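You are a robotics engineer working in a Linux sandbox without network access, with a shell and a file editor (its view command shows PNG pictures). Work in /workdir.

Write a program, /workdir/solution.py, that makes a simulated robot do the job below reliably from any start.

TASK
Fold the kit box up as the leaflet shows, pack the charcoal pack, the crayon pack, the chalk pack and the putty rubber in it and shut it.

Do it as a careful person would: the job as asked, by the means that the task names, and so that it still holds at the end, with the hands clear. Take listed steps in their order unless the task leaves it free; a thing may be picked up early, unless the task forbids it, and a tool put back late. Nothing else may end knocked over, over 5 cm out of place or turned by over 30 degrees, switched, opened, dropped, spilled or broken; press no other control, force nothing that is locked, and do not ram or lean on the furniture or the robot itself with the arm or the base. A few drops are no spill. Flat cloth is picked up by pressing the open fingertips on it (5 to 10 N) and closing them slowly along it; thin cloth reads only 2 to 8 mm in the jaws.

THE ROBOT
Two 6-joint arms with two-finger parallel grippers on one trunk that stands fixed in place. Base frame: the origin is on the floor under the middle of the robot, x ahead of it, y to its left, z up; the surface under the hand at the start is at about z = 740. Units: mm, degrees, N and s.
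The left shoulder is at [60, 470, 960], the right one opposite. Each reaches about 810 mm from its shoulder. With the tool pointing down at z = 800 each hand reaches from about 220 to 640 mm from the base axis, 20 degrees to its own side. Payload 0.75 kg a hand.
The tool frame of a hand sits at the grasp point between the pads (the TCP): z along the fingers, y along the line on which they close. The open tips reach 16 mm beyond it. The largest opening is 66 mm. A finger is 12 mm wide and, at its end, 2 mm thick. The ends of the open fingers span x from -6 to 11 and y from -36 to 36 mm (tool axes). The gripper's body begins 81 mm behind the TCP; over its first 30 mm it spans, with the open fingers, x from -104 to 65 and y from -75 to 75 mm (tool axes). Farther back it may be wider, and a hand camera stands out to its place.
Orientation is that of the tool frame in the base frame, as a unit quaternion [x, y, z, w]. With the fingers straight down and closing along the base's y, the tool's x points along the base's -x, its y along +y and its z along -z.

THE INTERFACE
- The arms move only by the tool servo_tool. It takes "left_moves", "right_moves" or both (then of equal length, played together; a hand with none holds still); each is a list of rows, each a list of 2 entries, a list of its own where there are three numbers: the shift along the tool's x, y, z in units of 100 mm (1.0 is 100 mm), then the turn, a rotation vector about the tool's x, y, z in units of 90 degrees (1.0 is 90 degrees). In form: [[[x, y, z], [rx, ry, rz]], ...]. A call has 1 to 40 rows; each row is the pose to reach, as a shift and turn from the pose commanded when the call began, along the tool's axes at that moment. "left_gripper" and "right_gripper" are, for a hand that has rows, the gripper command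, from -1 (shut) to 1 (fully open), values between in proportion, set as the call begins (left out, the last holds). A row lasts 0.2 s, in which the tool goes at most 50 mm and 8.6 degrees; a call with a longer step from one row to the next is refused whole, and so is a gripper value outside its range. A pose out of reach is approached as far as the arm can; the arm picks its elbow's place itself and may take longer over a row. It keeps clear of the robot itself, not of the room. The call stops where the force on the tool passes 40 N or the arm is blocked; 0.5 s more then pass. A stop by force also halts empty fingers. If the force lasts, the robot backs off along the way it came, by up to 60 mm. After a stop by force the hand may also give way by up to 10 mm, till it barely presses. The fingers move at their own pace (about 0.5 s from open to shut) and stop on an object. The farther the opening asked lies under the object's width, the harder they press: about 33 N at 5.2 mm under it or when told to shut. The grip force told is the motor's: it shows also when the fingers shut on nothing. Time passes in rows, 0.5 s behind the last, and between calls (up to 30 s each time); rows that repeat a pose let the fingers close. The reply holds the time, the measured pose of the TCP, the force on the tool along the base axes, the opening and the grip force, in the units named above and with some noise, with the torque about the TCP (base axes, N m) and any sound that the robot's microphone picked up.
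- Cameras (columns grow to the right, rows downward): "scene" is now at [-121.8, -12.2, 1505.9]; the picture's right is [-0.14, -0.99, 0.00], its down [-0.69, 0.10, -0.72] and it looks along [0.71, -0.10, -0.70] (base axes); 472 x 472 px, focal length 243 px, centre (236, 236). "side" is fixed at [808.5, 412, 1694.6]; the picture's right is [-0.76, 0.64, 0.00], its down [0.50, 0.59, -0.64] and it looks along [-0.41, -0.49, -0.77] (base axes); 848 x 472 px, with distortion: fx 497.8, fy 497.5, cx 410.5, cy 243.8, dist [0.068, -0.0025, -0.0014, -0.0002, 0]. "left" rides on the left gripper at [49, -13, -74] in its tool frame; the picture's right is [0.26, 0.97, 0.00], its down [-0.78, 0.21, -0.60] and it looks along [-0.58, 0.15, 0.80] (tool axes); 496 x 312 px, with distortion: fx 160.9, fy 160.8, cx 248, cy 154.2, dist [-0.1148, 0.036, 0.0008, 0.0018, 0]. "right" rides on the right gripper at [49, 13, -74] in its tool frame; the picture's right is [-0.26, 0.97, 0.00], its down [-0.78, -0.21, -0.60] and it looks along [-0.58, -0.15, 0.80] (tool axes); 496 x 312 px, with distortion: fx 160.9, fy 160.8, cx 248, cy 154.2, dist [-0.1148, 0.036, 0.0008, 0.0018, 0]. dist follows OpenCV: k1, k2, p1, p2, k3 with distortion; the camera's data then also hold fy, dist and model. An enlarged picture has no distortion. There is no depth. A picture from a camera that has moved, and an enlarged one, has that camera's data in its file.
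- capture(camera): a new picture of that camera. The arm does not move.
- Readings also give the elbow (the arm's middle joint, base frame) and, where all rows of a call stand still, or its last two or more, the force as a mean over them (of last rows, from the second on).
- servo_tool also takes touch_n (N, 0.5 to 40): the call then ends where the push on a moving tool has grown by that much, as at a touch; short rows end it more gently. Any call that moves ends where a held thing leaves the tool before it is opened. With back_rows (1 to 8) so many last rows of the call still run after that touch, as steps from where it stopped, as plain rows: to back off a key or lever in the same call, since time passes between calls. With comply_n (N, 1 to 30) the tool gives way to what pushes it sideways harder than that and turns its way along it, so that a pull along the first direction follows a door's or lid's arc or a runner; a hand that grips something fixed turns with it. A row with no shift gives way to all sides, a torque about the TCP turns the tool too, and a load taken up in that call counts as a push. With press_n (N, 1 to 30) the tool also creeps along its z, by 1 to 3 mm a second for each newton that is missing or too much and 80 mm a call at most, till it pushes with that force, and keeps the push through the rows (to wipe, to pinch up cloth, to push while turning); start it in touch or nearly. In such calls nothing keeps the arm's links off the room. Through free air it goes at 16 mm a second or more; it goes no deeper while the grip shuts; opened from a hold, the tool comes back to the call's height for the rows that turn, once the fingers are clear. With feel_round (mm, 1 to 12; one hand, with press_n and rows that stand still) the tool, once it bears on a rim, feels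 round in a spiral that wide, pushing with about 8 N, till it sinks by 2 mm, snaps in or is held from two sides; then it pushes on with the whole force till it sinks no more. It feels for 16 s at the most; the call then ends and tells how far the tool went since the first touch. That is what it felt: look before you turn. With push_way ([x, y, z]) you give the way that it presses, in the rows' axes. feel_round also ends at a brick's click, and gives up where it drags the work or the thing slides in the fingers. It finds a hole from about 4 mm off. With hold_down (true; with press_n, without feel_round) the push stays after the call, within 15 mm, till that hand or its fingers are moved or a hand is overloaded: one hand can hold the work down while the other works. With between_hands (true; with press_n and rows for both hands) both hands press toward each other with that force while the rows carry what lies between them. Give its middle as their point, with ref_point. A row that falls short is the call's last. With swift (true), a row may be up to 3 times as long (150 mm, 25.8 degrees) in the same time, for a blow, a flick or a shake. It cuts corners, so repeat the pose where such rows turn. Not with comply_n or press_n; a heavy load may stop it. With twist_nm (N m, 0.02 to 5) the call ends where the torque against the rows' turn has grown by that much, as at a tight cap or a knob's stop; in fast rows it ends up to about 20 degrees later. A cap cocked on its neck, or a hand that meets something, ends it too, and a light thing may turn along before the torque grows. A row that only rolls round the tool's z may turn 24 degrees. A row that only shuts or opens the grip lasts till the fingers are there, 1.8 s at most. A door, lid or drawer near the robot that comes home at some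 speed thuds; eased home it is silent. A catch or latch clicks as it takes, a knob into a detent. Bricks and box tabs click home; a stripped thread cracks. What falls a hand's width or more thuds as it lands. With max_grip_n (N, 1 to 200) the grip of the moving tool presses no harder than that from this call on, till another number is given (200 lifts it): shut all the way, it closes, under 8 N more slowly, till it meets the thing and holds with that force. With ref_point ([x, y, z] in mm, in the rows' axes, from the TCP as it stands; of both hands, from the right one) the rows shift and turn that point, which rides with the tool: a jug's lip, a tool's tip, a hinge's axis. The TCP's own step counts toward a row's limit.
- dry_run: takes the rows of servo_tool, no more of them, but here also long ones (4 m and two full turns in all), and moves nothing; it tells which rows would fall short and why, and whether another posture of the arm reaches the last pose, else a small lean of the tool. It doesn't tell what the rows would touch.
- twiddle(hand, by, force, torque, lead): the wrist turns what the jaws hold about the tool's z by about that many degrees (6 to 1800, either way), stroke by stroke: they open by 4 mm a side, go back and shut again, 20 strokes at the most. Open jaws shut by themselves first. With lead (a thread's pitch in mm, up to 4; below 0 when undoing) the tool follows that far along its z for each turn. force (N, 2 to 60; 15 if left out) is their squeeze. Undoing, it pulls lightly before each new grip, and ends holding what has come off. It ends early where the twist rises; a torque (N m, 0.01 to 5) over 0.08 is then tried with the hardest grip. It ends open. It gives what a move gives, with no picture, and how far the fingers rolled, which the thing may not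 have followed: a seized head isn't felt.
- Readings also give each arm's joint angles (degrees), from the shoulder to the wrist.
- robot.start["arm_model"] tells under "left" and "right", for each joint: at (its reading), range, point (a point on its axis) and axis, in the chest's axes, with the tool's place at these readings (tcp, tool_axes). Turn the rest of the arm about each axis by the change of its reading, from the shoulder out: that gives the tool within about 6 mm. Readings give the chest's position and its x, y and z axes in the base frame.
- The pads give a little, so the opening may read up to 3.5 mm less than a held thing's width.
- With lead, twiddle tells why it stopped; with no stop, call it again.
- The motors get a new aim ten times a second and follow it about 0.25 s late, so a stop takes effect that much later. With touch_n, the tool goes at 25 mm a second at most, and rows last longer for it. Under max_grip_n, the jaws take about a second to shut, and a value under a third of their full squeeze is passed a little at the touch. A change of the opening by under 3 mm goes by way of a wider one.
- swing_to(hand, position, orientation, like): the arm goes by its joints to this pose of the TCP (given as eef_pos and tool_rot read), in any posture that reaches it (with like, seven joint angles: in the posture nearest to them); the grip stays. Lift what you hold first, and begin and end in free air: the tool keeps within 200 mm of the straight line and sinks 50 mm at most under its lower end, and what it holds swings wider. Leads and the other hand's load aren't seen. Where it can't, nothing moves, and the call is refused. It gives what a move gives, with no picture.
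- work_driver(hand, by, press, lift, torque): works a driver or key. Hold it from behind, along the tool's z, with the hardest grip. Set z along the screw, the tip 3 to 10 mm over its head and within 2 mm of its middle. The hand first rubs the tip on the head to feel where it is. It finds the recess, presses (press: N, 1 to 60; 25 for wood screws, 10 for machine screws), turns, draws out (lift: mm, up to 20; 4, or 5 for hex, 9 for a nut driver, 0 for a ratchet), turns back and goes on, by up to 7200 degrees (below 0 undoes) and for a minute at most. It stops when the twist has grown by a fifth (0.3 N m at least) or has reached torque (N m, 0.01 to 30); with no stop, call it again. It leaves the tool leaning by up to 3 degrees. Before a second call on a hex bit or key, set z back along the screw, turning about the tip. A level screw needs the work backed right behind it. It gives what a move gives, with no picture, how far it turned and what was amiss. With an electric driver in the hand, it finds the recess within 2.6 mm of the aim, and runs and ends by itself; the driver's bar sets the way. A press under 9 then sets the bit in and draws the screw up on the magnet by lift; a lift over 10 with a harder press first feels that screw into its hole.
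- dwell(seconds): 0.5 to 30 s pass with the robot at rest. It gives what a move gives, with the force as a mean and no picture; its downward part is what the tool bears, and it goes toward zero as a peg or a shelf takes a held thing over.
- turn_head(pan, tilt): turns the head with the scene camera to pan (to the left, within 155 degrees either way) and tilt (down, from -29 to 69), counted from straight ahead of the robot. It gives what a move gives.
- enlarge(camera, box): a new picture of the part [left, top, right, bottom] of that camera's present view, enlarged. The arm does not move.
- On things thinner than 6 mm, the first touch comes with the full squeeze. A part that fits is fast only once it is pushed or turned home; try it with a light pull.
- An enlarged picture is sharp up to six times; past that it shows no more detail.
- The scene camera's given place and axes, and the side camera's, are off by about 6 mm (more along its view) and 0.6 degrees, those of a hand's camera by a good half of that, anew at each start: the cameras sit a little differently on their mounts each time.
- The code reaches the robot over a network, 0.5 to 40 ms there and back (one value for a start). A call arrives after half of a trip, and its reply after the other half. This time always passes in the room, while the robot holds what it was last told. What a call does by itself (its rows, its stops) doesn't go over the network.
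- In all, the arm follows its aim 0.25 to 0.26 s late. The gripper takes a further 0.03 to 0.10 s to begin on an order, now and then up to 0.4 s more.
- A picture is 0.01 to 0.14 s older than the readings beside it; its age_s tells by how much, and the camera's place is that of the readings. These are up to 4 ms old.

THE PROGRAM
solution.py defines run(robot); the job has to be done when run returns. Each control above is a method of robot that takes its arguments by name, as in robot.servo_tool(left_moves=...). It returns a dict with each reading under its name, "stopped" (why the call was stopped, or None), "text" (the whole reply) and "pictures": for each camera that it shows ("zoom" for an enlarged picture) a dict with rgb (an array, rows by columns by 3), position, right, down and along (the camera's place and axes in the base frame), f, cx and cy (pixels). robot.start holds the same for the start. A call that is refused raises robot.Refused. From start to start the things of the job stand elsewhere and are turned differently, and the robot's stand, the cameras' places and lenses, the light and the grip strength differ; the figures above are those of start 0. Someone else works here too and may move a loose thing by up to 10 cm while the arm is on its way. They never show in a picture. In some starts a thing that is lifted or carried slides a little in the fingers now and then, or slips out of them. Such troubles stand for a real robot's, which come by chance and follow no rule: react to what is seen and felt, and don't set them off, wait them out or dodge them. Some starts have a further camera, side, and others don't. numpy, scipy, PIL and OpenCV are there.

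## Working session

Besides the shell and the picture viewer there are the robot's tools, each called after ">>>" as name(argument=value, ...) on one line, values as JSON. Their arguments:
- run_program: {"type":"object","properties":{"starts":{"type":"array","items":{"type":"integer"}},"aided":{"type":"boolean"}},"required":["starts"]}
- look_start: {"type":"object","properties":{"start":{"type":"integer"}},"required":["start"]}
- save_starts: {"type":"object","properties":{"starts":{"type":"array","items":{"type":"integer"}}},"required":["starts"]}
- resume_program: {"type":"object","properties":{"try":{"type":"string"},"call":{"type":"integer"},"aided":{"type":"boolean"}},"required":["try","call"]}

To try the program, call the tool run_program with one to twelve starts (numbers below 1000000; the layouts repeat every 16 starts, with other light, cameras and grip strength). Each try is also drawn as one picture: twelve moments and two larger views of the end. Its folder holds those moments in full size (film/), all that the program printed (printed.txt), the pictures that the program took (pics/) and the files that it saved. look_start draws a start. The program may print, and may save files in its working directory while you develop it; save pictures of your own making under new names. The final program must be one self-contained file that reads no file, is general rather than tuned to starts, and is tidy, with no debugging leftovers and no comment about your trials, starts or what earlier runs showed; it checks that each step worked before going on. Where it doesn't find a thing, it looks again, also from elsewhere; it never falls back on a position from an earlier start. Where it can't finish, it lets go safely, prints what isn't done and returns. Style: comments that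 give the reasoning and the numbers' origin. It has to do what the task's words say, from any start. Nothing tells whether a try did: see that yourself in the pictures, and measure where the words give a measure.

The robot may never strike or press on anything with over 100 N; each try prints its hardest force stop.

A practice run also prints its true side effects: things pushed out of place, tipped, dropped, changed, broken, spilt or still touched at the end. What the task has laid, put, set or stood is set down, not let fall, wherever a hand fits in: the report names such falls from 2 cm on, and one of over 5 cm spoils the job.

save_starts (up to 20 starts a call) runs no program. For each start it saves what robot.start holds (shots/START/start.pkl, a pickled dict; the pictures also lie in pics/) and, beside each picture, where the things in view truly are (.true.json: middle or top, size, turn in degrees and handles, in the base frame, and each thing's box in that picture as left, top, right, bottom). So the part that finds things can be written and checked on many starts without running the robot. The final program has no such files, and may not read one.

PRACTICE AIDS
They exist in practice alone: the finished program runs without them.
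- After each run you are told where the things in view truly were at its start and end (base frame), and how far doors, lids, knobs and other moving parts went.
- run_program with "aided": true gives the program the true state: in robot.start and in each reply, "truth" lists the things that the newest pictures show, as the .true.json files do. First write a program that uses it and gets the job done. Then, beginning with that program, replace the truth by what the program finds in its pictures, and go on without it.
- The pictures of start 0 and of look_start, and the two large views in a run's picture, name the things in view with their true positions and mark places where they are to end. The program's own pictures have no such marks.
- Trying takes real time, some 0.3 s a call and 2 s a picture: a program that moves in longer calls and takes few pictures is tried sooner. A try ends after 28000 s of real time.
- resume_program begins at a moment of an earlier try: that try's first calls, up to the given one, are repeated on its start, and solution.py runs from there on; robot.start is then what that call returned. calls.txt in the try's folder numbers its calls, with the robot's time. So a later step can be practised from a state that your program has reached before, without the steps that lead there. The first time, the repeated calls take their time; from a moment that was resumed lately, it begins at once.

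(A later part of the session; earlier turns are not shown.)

```bash
cd /workdir; cat tools/lib1.py; cat tools/mock.py; cat tools/drawfit.py; cat tools/mont.py
```

```text
import numpy as np, cv2, pickle, time
from scipy.spatial.transform import Rotation as Rot
np.set_printoptions(precision=1,suppress=True,linewidth=200)
def unit(v):
    v=np.asarray(v,float); return v/np.linalg.norm(v)
def frame(z,y):
    z=unit(z); y=np.asarray(y,float); y=unit(y-(y@z)*z)
    return np.column_stack([np.cross(y,z),y,z])
def rotv(v): return Rot.from_rotvec(v).as_matrix()
def logR(R): return Rot.from_matrix(R).as_rotvec()
def Rz(a): c,s=np.cos(a),np.sin(a); return np.array([[c,-s,0],[s,c,0],[0,0,1.]])
def Ry(a): c,s=np.cos(a),np.sin(a); return np.array([[c,0,s],[0,1,0],[-s,0,c]])
def Rx(a): c,s=np.cos(a),np.sin(a); return np.array([[1,0,0],[0,c,-s],[0,s,c]])
def sind(a): return np.sin(np.radians(a))
def cosd(a): return np.cos(np.radians(a))
DOWN=frame([0,0,-1],[0,1,0]); UP=np.array([0,0,1.])
LIM=np.array([[-175,175],[-104,70],[2,178],[-175,175],[-105,126],[-175,175.]])
def ik(name,p,R):
    sg=1 if name=='right' else -1
    w=np.asarray(p,float)-199.7*R[:,2]-np.array([60,-470*sg,960.])
    a,bb=305.85,300.; d=np.linalg.norm(w); r=np.hypot(w[0],w[1])
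    c=(d*d-a*a-bb*bb)/(2*a*bb)
    if abs(c)>1: return []
    th=np.arccos(c); q1=np.arctan2(w[1],w[0])
    up=np.arctan2(r,w[2])-np.arctan2(bb*np.sin(th),a+bb*np.cos(th))
    M=(Rz(q1)@Ry(up+th)).T@R; out=[]
    for s in (1,-1):
        q6=s*np.arccos(np.clip(M[2,2],-1,1)); q5=np.arctan2(s*M[1,2],s*M[0,2]); q7=np.arctan2(s*M[2,1],-s*M[2,0])
        q=np.degrees([sg*q1,up-0.19595,th+0.19595,sg*q5,q6,sg*q7])
        out.append((q,min(np.min(q-LIM[:,0]),np.min(LIM[:,1]-q),606-d)))
    return out
def chain(name,q):
    sg=1 if name=='right' else -1
    q=np.radians(q); A=Rz(sg*q[0]); s=np.array([60,-470*sg,960.])
    B=A@Ry(q[1]); e=s+B@np.array([59.55,0,300.])
    C=B@Ry(q[2]); w=e+C[:,2]*300
    D=C@Rz(sg*q[3]); E=D@Ry(q[4]); R=E@Rz(sg*q[5])
    axes=np.array([sg*UP,A[:,1],A[:,1],sg*C[:,2],D[:,1],sg*R[:,2]])
    return w+199.7*R[:,2],R,axes,np.array([s,s,e,w,w,w])
def fk(name,q): return chain(name,q)[:2]
def iknear(name,p,R,q0):
    s=ik(name,p,R)
    if not s: raise ValueError(f'out of reach {name} {p}')
    return min(s,key=lambda a:np.abs(a[0]-q0).sum())[0]
def sagfric(name,q):
    p,R,ax,o=chain(name,q)
    def arm(i,P): return -np.cross(ax[i],P-o[i])[2]/1000
    e,w=o[2],o[3]; t=w+100*R[:,2]
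    sag=np.array([0,0.32*arm(1,e)+1.23*arm(1,w)+1.46*arm(1,t),0.28*arm(2,w)+1.07*arm(2,t),4.3*arm(3,t),2.1*arm(4,t),0])
    return sag,np.array([.16,.28+1.7*abs(arm(1,t)),.42,.17,.28,.18])
KP=np.array([8,4.6,4.0,3,3,1.])   # N m per degree
def q6(h): return np.delete(h.q,2)

class Hand:
    def __init__(s,name): s.name=name; s.s=np.zeros(6); s.bias=np.zeros(6); s.g=66.
    def tip(s,k,w=None):
        w=s.g if w is None else w
        return np.array([2.5,k*w/2,16.])
class Bot:
    def __init__(s,robot):
        s.r=robot; s.h={n:Hand(n) for n in ('left','right')}; s.L=s.h['left']; s.R=s.h['right']
        s.n=0; s.take(robot.start)
        for h in s.h.values(): s.sync(h)
        s.states={}; s.cams={k:dict({a:v for a,v in c.items() if a!='rgb'},shape=c['rgb'].shape[:2]) for k,c in robot.start.get('pictures',{}).items()}
    def resume(s,run,n):
        st=pickle.load(open(f'/workdir/runs/{run}/states.pkl','rb')); s.states={k:v for k,v in st.items() if k<=n}
        for k,h in s.h.items(): h.__dict__.update(st[n][k])
        s.n=n; s.cams=st.get(-1) or {k:dict(c,shape=c['rgb'].shape[:2]) for k,c in pickle.load(open('/workdir/shots/%s/start.pkl'%run.split('start')[1],'rb'))['pictures'].items()}
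    def keep(s):
        import copy
        s.states[s.n]={k:copy.deepcopy(h.__dict__) for k,h in s.h.items()}
        s.states[-1]=s.cams
        pickle.dump(s.states,open('states.pkl','wb'))
    def sync(s,h):
        h.cp=h.p.copy(); h.cR=h.R.copy(); h.dp=h.p.copy(); h.dR=h.R.copy(); h.dq=iknear(h.name,h.p,h.R,q6(h)); h.s=np.zeros(6)
    def take(s,r):
        s.last=r
        if 'left_eef_pos' in r:
            s.t=r['t']
            for n,h in s.h.items():
                h.p=np.array(r[n+'_eef_pos'],float); h.R=Rot.from_quat(r[n+'_tool_rot']).as_matrix()
                h.F=np.array(r[n+'_ft_force'],float); h.w=r[n+'_width']; h.q=np.array(r[n+'_joint angles'])
            if 'sound' in r['text'] or 'click' in r['text'] or 'hear' in r['text']: print('SOUND',s.n,[l for l in r['text'].split('\n') if 'sound' in l or 'click' in l or 'hear' in l])
        return r
    def call(s,name,**kw):
        s.n+=1; r=s.take(getattr(s.r,name)(**kw)); s.keep()
        return r
    def logit(s,r):
        s.log=getattr(s,'log',[])
        for h in s.h.values(): s.log.append(dict(n=s.n,h=h.name,q=q6(h),p=h.p,R=h.R,cp=h.cp,cR=h.cR,F=h.F,M=r[h.name+'_moment']))
        pickle.dump(s.log,open('log.pkl','wb'))
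    def swing(s,h,p,R):
        sol=[a for a in ik(h.name,p,R) if a[1]>0]
        q=min(sol,key=lambda a:abs(a[0][3]))[0]
        qc=q-sagfric(h.name,q)[0]; cp,cR=fk(h.name,qc)
        r=s.call('swing_to',hand=h.name,position=cp.tolist(),orientation=Rot.from_matrix(cR).as_quat().tolist(),like=np.insert(qc,2,0).tolist())
        h.cp,h.cR=cp,cR; h.dp=np.array(p,float); h.dR=R; h.dq=q; h.s=np.zeros(6)
        if r['stopped']: print('STOP swing',r['stopped']); s.sync(h)
        s.keep(); return r
    def jline(s,h,p,R):
        q=iknear(h.name,p,R,h.dq); q0=h.dq
        for n in range(1,200):
            P=[fk(h.name,q0+(q-q0)*k/n) for k in range(n+1)]
            if all(np.linalg.norm(a[0]-c[0])<24 and np.degrees(np.linalg.norm(logR(a[1].T@c[1])))<5.5 for a,c in zip(P,P[1:])): return P[1:]
    def jgo(s,h,p,R,grip=None): return s.rows({h:s.jline(h,p,R)},None if grip is None else {h:grip})
    def comp(s,h,P):
        """rows that make the reading follow the poses P"""
        out=[]
        for p,R in P:
            q=iknear(h.name,p,R,h.dq); d=q-h.dq
            h.s=np.clip(h.s+d/0.15,-1,1)
            sag,f=sagfric(h.name,q); out.append(fk(h.name,q-sag+h.s*f+h.bias))
            h.dq,h.dp,h.dR=q,np.array(p,float),R
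        return out
    def rows(s,paths,grip=None,**kw):
        n=max(len(v) for v in paths.values())
        C={h:s.comp(h,P+[P[-1]]*(n-len(P))) for h,P in paths.items()}
        for i0 in range(0,n,40):
            a=dict(kw)
            for h,P in C.items():
                a[h.name+'_moves']=[[(h.cR.T@(p-h.cp)/100).tolist(),(logR(h.cR.T@R)/(np.pi/2)).tolist()] for p,R in P[i0:i0+40]]
                if grip and h in grip: h.g=grip[h]; a[h.name+'_gripper']=float(np.clip(grip[h]/33-1,-1,1))
            r=s.call('servo_tool',**a)
            for h,P in C.items(): h.cp,h.cR=P[i0:i0+40][-1]
            extra=[l for l in r['text'].split('\n') if not l.startswith(('t:','left_','right_','chest','head','stops so')) and 'joints allow' not in l]
            if any(extra) and not r['stopped']: print('TEXT',s.n,extra)
            if r['stopped']:
                print('STOP',s.n,r['stopped'])
                for h in paths: s.sync(h)
                break
        s.keep(); return r
    def line(s,h,way,step=18,turn=4.5):
        out=[]; p0,R0=h.dp,h.dR
        for p,R in way:
            p=np.array(p,float); R=R0 if R is None else R
            w=logR(R0.T@R); n=int(max(1,np.ceil(max(np.linalg.norm(p-p0)/step,np.degrees(np.linalg.norm(w))/turn))))
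            out+=[(p0+(p-p0)*k/n,R0@rotv(w*k/n)) for k in range(1,n+1)]
            p0,R0=p,R
        return out
    def go(s,h,p,R=None,step=18,grip=None,**kw):
        return s.rows({h:s.line(h,[(p,R)],step)},None if grip is None else {h:grip},**kw)
    def via(s,h,way,step=18,grip=None,**kw):
        return s.rows({h:s.line(h,way,step)},None if grip is None else {h:grip},**kw)
    def show(s,h,tag='',B=None,k=0):
        t=h.p+h.R@h.tip(k); e=t-(h.dp+h.dR@h.tip(k))
        print(f'[{s.n}] {tag} {h.name[0]} tip',t if B is None else B.inv(t),'err',e if B is None else B.M.T@e,'F',h.F if B is None else B.M.T@h.F,'w',h.w)
    def zoom(s,cam,P,half):
        c=s.cams[cam]; d=np.array(P,float)-c['position']; z=d@c['along']
        u=c['cx']+c['f']*(d@c['right'])/z; v=c['cy']+c['f']*(d@c['down'])/z; k=c['f']*half/z
        H,W=c['shape']
        return s.call('enlarge',camera=cam,box=[int(max(0,u-k*W/H)),int(max(0,v-k)),int(min(W,u+k*W/H)),int(min(H,v+k))])
class Box:
    def __init__(s,c,yaw):
        s.c=np.array([c[0],c[1],740.]); s.M=Rz(np.radians(yaw))
    def P(s,u,v,z=0): return s.c+s.M@np.array([u,v,z],float)
    def D(s,u,v,z=0): return s.M@np.array([u,v,z],float)
    def inv(s,p): return s.M.T@(np.asarray(p)-s.c)
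def truth(b,cam='scene'):
    r=b.call('capture',camera=cam); return {t['name']:t for t in r['truth']}
def angles(T): return {k[8:]:round(t['now']) for k,t in T.items() if 'now' in t and abs(t['now'])>0.6}, T.get('kit box',{}).get('centre'), T.get('kit box',{}).get('yaw'), T.get('kit box',{}).get('tilt')
def lower(b,h,press=3.,B=None,k=0):
    """down in steps till the tip stays behind by press mm"""
    e0=None
    for i in range(20):
        z=h.p[2]; b.go(h,h.dp-[0,0,2]); e=h.p[2]-h.dp[2]
        if i>0 and e>press and z-h.p[2]<0.7: break
    b.show(h,'low',B,k)
"""kinematic stand-in for the robot: catches crashes, reach and row-limit errors before a real try"""
import sys, pickle, json, glob, runpy, numpy as np
from scipy.spatial.transform import Rotation as Rot
ns={}; exec(open('/workdir/tools/lib1.py').read(),ns)
class Refused(Exception): pass
class Mock:
    Refused=Refused
    def __init__(s,n):
        s.start=pickle.load(open(f'/workdir/shots/{n}/start.pkl','rb')); T={}
        for f in glob.glob(f'/workdir/shots/{n}/pics/*.true.json'):
            for t in json.load(open(f))['things']: T[t['name']]=t
        s.start['truth']=list(T.values()); s.t=0; s.st={}
        for h in ('left','right'):
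            s.st[h]=dict(p=np.array(s.start[h+'_eef_pos']),R=Rot.from_quat(s.start[h+'_tool_rot']).as_matrix(),w=66.,q=np.delete(s.start[h+'_joint angles'],2))
            s.st[h]['qm']=s.st[h]['q'].copy()
    def upd(s,h):
        a=s.st[h]; a['q']=ns['iknear'](h,a['p'],a['R'],a['q'])
        L=ns['LIM']
        if (a['q']<L[:,0]).any() or (a['q']>L[:,1]).any(): print('!! joint limit',h,a['q'])
        sag,f=ns['sagfric'](h,a['q']); a['qm']=np.clip(a['qm'],a['q']+sag-f,a['q']+sag+f)
    def reply(s):
        r=dict(s.start); r['t']=s.t; r['text']=''
        for h,a in s.st.items():
            p,R=ns['fk'](h,a['qm']); low=min((p+R@np.array([2.5,k*a['w']/2,16]))[2] for k in (-1,1)); d=max(0,740-low)
            r[h+'_eef_pos']=(p+[0,0,d]).tolist(); r[h+'_tool_rot']=Rot.from_matrix(R).as_quat().tolist(); r[h+'_width']=a['w']
            r[h+'_ft_force']=[0,0,d]; r[h+'_joint angles']=np.insert(a['qm'],2,0).tolist()
        return r
    def swing_to(s,hand,position,orientation,like=None):
        a=s.st[hand]; a['p']=np.array(position); a['R']=Rot.from_quat(orientation).as_matrix()
        if like is not None: a['q']=np.delete(like,2)
        s.upd(hand); s.t+=2; return s.reply()
    def servo_tool(s,**kw):
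        for h,a in s.st.items():
            if h+'_moves' not in kw: continue
            p0,R0=a['p'],a['R']; assert 1<=len(kw[h+'_moves'])<=40
            for t,w in kw[h+'_moves']:
                p=p0+R0@np.array(t)*100; R=R0@Rot.from_rotvec(np.array(w)*np.pi/2).as_matrix()
                if np.linalg.norm(p-a['p'])>50 or np.degrees(Rot.from_matrix(a['R'].T@R).magnitude())>8.6: raise Refused('row too long')
                a['p'],a['R']=p,R; s.upd(h)
            if h+'_gripper' in kw: a['w']=(kw[h+'_gripper']+1)*33
            n=len(kw[h+'_moves'])
        s.t+=.5+.2*n; return s.reply()
    def capture(s,camera): return s.reply()
    def enlarge(s,camera,box): return s.reply()
    def dwell(s,seconds): return s.reply()
    def turn_head(s,pan,tilt): return s.reply()
if __name__=='__main__':
    m=Mock(int(sys.argv[1])); runpy.run_path('/workdir/solution.py')['run'](m); print('mock ok, t=',m.t)
def overlay(view,state,k=2,reach=3):
    im=cv2.resize(view.rgb,None,fx=k,fy=k,interpolation=cv2.INTER_CUBIC); pose=view.pose(state); o=Outline(view,pose,box_of(state)); want=o.pixel.copy(); tab=o.on_table.copy(); idx=o.index.copy()
    o.match(view,reach); got=np.isin(idx,o.index)
    for p,t,g in zip(want,tab,got): cv2.circle(im,tuple(np.round((p+.5)*k-.5).astype(int)),1,((0,255,0) if t else (0,255,255)) if g else ((255,0,0) if t else (255,0,255)),-1)
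    return im
import sys
from PIL import Image, ImageDraw
def mont(files,out,cols=3,w=560):
    ims=[Image.open(f).convert('RGB') for f in files]
    ims=[im.resize((w,int(im.height*w/im.width)),Image.LANCZOS) for im in ims]
    h=max(im.height for im in ims); rows=(len(ims)+cols-1)//cols
    W=Image.new('RGB',(w*cols,h*rows))
    for i,im in enumerate(ims):
        ImageDraw.Draw(im).text((3,3),files[i].split('/')[-1][:-4],fill=(255,255,0)); W.paste(im,((i%cols)*w,(i//cols)*h))
    W.save(out)
if __name__=='__main__':
    mont(sys.argv[3:],'/workdir/pics/m.png',int(sys.argv[1]),int(sys.argv[2]))
```

```bash
cd /workdir; ls pics start0/pics runs/014_start4 runs/020_start4 runs/002_start0/pics; cat tools/e10.py; cat tools/e5.py | head -60
```

```text
pics:
all_scene.png
leaflet.png
m.png
o.png

runs/002_start0/pics:
000_left.json
000_left.png
000_right.json
000_right.png
000_scene.json
000_scene.png
000_side.json
000_side.png
002_zoom.json
002_zoom.png
003_zoom.json
003_zoom.png
004_zoom.json
004_zoom.png
005_zoom.json
005_zoom.png
006_zoom.json
006_zoom.png
007_zoom.json
007_zoom.png
008_zoom.json
008_zoom.png

runs/014_start4:
calls.txt
film
film.png
log.pkl
pics
printed.txt
solution.py
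views.pkl

runs/020_start4:
calls.txt
film
film.png
pics
printed.txt
solution.py
states.pkl

start0/pics:
000_left.json
000_left.png
000_right.json
000_right.png
000_scene.json
000_scene.png
000_side.json
000_side.png
def ang(b,B):
    r=b.zoom('side',B.P(0,-110,30),110); T={t['name']:t for t in r['truth']}
    return {k[8:]:(round(t['now'])) for k,t in T.items() if 'now' in t and abs(t['now'])>1.5},T.get('kit box',{}).get('centre'),T.get('kit box',{}).get('tilt')
def run(robot):
    b=Bot(robot); L,R=b.L,b.R; b.resume('019_start4',90)
    B=Box((462,-34),-160)
    def RT(t): return frame(B.D(0,sind(t),-cosd(t)),B.D(0,-1,0))
    at=lambda v,z,t: (B.P(0,v,z)-RT(t)@L.tip(0),RT(t))
    def arc(a): return at(-101.5-40*cosd(a)+3,40*sind(a)-1,45 if a<125 else 45-(a-125)*.4)
    for top,wait in ((130,0),(130,30),(145,0),(145,30),(160,0),(160,30),(175,0),(175,5),(175,30)):
        b.via(L,[arc(a) for a in list(range(50,top,15))+[top]],step=8); x=ang(b,B); F=B.M.T@L.F
        if wait: b.call('dwell',seconds=wait)
        b.via(L,[arc(a) for a in range(top-15,40,-15)]+[at(-150,25,45)],step=8); print(top,'held',x,F,wait,'s ->',ang(b,B)[0])
    for i in range(3): b.call('dwell',seconds=30); print('wait',ang(b,B))
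def ang(b,cam='scene'):
    T=truth(b,cam)
    return angles(T)[0],angles(T)[1:3],'kit box lid flap' in T
def run(robot):
    b=Bot(robot); L,R=b.L,b.R
    T={t['name']:t for t in robot.start['truth']}; B=Box(T['kit box']['centre'],T['kit box']['yaw']-.4)
    z=B.D(-0.3,0.6,-1); RL=frame(z,np.cross(z,UP))
    b.swing(R,[380,-400,900],DOWN)
    P=B.P(0,235,0)-RL@L.tip(0)
    b.swing(L,P+80*UP,RL); b.go(L,P+8*UP,grip=0); b.go(L,P-18*UP+B.D(4,-8,0),step=4); b.show(L,'',B)
    T=truth(b); B=Box(T['kit box']['centre'],T['kit box']['yaw']-.4); print(angles(T))
    RR=frame(B.D(0,-sind(30),-cosd(30)),B.D(0,-1,0)); k=-1
    at=lambda v,z,w=66: B.P(0,v,z)-RR@R.tip(k,w)
    b.jgo(R,at(408,30),RR,grip=66)
    b.go(R,at(405,8)); b.show(R,'',B,k)
    for i in range(12):
        z=R.p[2]; b.go(R,R.dp-1.5*UP)
        if i>1 and z-R.p[2]<0.4 and R.F[2]>6: break
    b.show(R,'low',B,k); z0=B.inv(R.p+R.R@R.tip(k))[2]
    p0=R.dp.copy(); Y=k*R.dR[:,1]
    for w in (56,46,36,24):
        b.go(R,p0+UP*Y[2]*(66-w)/2,grip=w); b.show(R,'in',B,k)
    def arc(a,r=37): return at(347.6+r*cosd(a),z0+r*sind(a),24)
    for a in (0,4,8,12,20,30):
        b.go(R,arc(a),step=2); b.show(R,str(a),B,k); print(ang(b,'right'))
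    for top in (60,90,120,150):
        b.via(R,[(arc(a,33 if a<95 else 38),None) for a in range(30,top+1,10)]); b.show(R,str(top),B,k); print(ang(b,'right'))
        b.via(R,[(arc(a,33),None) for a in range(top-10,9,-10)]); print('   released',ang(b,'right'))
    b.call('dwell',seconds=20); print(ang(b,'right'))
```

View /workdir/start0/pics/000_side.png

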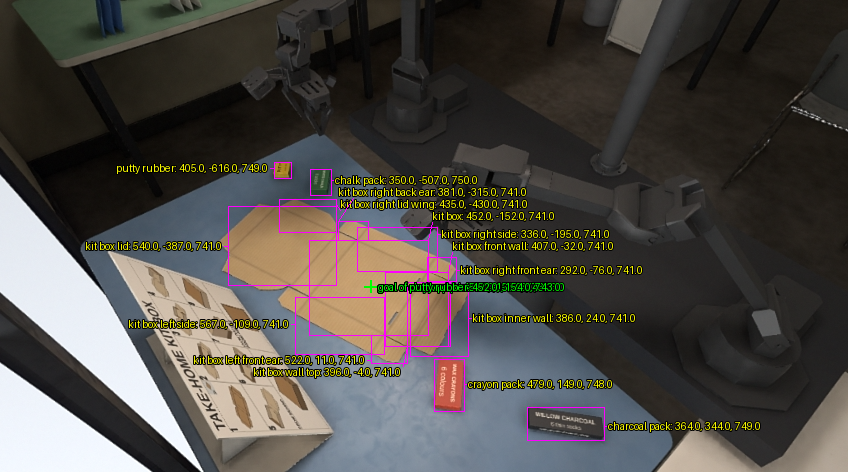

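View /workdir/pics/leaflet.png

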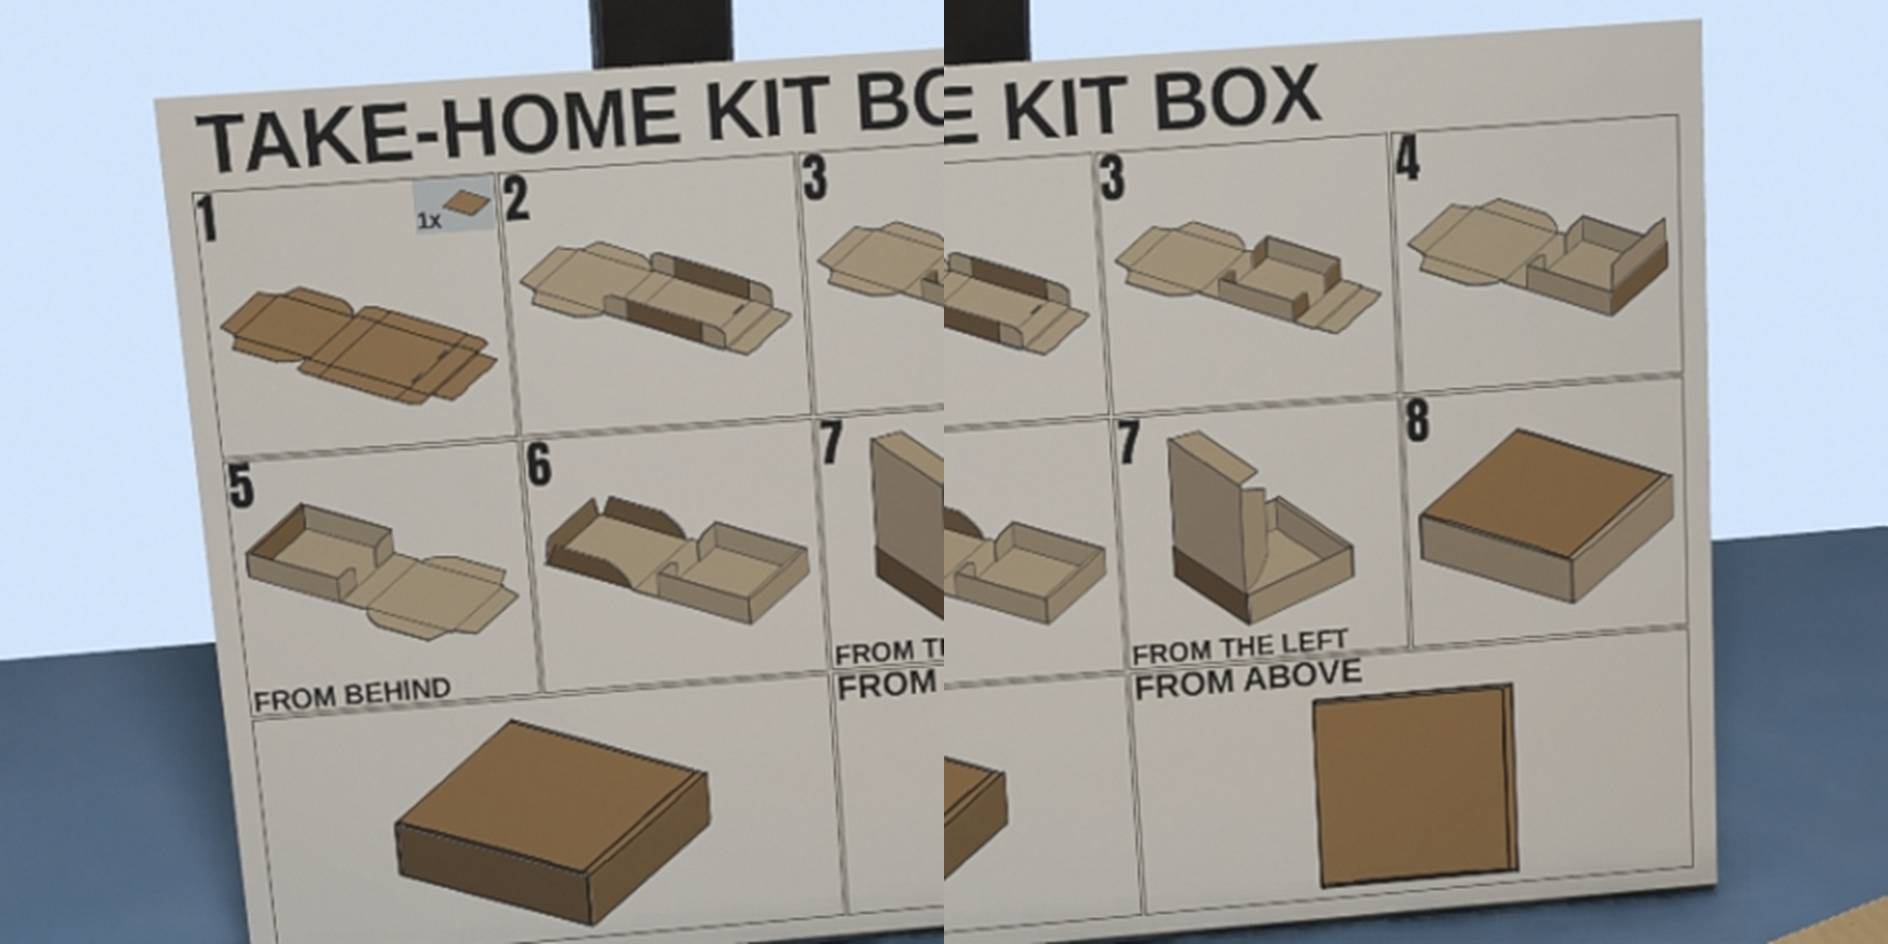

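View /workdir/pics/all_scene.png

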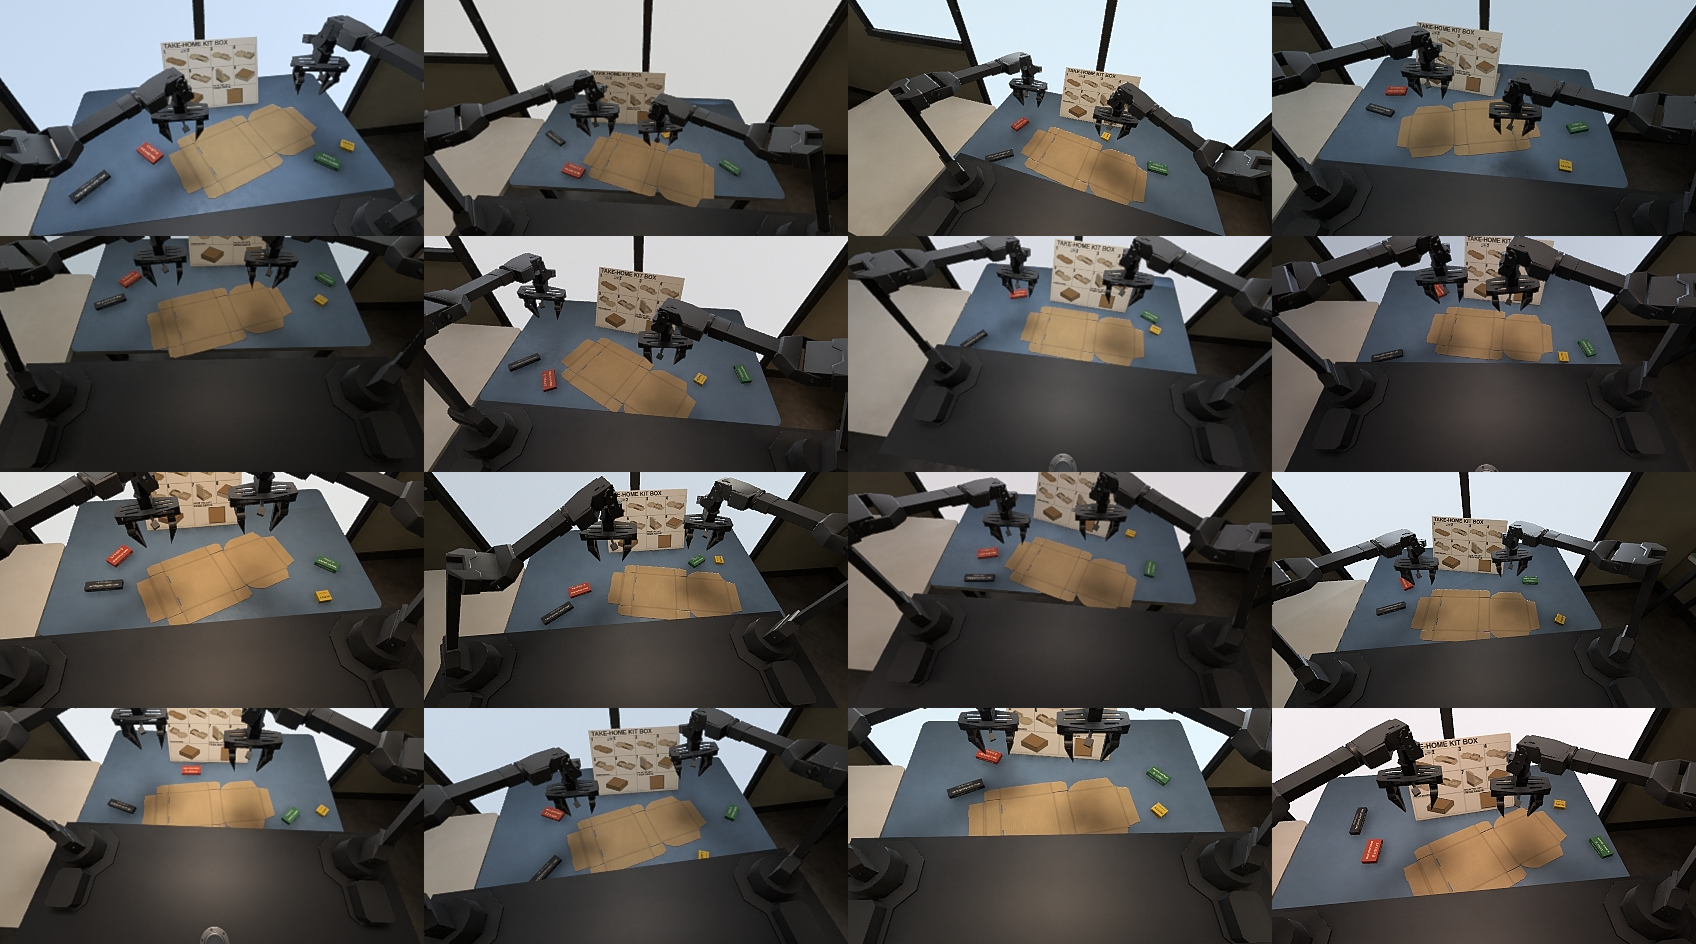

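```bash
cd /workdir; python - <<'E'
import json,glob,pickle,numpy as np
T={}
for f in glob.glob('shots/4/pics/*.true.json'):
    for t in json.load(open(f))['things']: T[t['name']]=t
for k,t in T.items():
    if k in('kit box','kit box lid','chalk pack','kit box wall top') or 'leaf' in k: print(t)
print(list(T))
s=pickle.load(open('shots/4/start.pkl','rb'))
print({k:(v if k not in('pictures','text','arm_model') else '..') for k,v in s.items()})
E
cat runs/020_start4/calls.txt | tail -5; cat tools/e9.py | head -50
```

```text
{'name': 'kit box', 'centre': [412.0, 35.0, 741.0], 'size': [193.0, 203.0, 3.0], 'yaw': -165.0, 'tilt': 0, 'foot_top_z': [740.0, 743.0], 'box': [109, -4, 250, 128]}
{'name': 'chalk pack', 'centre': [631.0, -557.0, 750.0], 'size': [86.0, 44.0, 20.0], 'yaw': 45.0, 'tilt': 0, 'foot_top_z': [740.0, 760.0], 'box': [-552, 6, -340, 85]}
{'name': 'kit box wall top', 'centre': [370.0, 187.0, 741.0], 'moves': 'turns', 'axis': [0.96, 0.27, 0.0], 'pivot': [371.0, 184.0, 741.0], 'now': -0.0, 'shut_open': [90.0, 0.0], 'box': [268, 13, 292, 126]}
{'name': 'kit box lid', 'centre': [479.0, -207.0, 741.0], 'moves': 'turns', 'axis': [-0.96, -0.27, 0.0], 'pivot': [454.0, -114.0, 741.0], 'now': 0.0, 'shut_open': [90.0, 0.0], 'box': [-312, -146, 123, 117]}
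['kit box', 'charcoal pack', 'kit box inside', 'crayon pack', 'chalk pack', 'putty rubber', 'kit box front wall', 'kit box wall top', 'kit box right lid wing', 'kit box right back ear', 'kit box inner wall', 'kit box lid', 'kit box left front ear', 'kit box back wall', 'kit box right front ear', 'kit box left side']
{'stopped': None, 'text': '..', 't': 0.0, 'left_eef_pos': [396.8, 131.0, 970.0], 'left_tool_rot': [0.001, 1.0, 0.005, -0.005], 'left_ft_force': [0.3, -0.7, -0.6], 'left_moment': [0.0, -0.03, -0.02], 'left_width': 65.8, 'left_grasp_force': 0.1, 'left_joint angles': [45.2, 25.5, 0.0, 71.2, 0.0, 84.1, 45.0], 'left_elbow': [187.9, 339.0, 1204.3], 'right_eef_pos': [378.2, -178.6, 973.8], 'right_tool_rot': [-0.001, 1.0, -0.004, -0.003], 'right_ft_force': [0.4, 1.2, -0.2], 'right_moment': [0.02, -0.02, 0.02], 'right_width': 65.9, 'right_grasp_force': 0.1, 'right_joint angles': [42.5, 16.0, 0.0, 85.3, -0.1, 79.5, 42.4], 'right_elbow': [161.9, -373.9, 1231.3], 'chest position': [-0.1, 0.0, 959.9], 'chest axes': [[1.0, 0.0, 0.0], [0.0, 1.0, 0.0], [0.0, 0.0, 1.0]], 'head pan, tilt': [-1.2, 61.4], 'pictures': '..', 'arm_model': '..'}
133 443.4 s enlarge
134 474.0 s dwell
135 474.0 s enlarge
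136 504.5 s dwell
137 504.6 s enlarge
def ang(b,B):
    r=b.zoom('side',B.P(0,-110,30),110); T={t['name']:t for t in r['truth']}
    return {k[8:]:(round(t['now'])) for k,t in T.items() if 'now' in t and abs(t['now'])>1.5},T.get('kit box',{}).get('centre'),T.get('kit box',{}).get('yaw'),T.get('kit box',{}).get('tilt')
def run(robot):
    b=Bot(robot); L,R=b.L,b.R; b.resume('018_start4',54)
    B=Box((450,-28),-159)
    def RT(t): return frame(B.D(0,sind(t),-cosd(t)),B.D(0,-1,0))
    RR=frame(B.D(-0.1,-0.3,-1),B.D(-1,0.5,0)); RR=frame(RR[:,2],np.cross(RR[:,2],UP))
    P=B.P(40,60,0)-RR@R.tip(0)
    b.go(R,R.dp+60*UP); b.swing(R,P+60*UP,RR); b.go(R,P+8*UP,grip=0); b.go(R,P-14*UP+B.D(3,5,0),step=4); b.show(R,'',B)
    at=lambda v,z,t: (B.P(0,v,z)-RT(t)@L.tip(0),RT(t))
    b.swing(L,*at(-240,80,45)); b.via(L,[at(-240,10,45)],grip=0)
    b.via(L,[at(-190,10,45),at(-150,15,45)],step=6); print(ang(b,B)); b.show(L,'',B)
    def arc(a,t=45): return at(-101.5-42*cosd(a)-3,42*sind(a),t)
    for top,wait in ((60,0),(90,0),(90,30),(115,0),(115,30),(140,0)):
        b.via(L,[arc(a) for a in list(range(30,top,15))+[top]],step=8); print('held',top,ang(b,B)); b.show(L,'',B)
        if wait: b.call('dwell',seconds=wait)
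        b.via(L,[arc(a) for a in range(top-15,20,-15)]+[at(-160,25,45)],step=8); print('   released',wait,ang(b,B))
    b.call('dwell',seconds=30); print('wait',ang(b,B))
```

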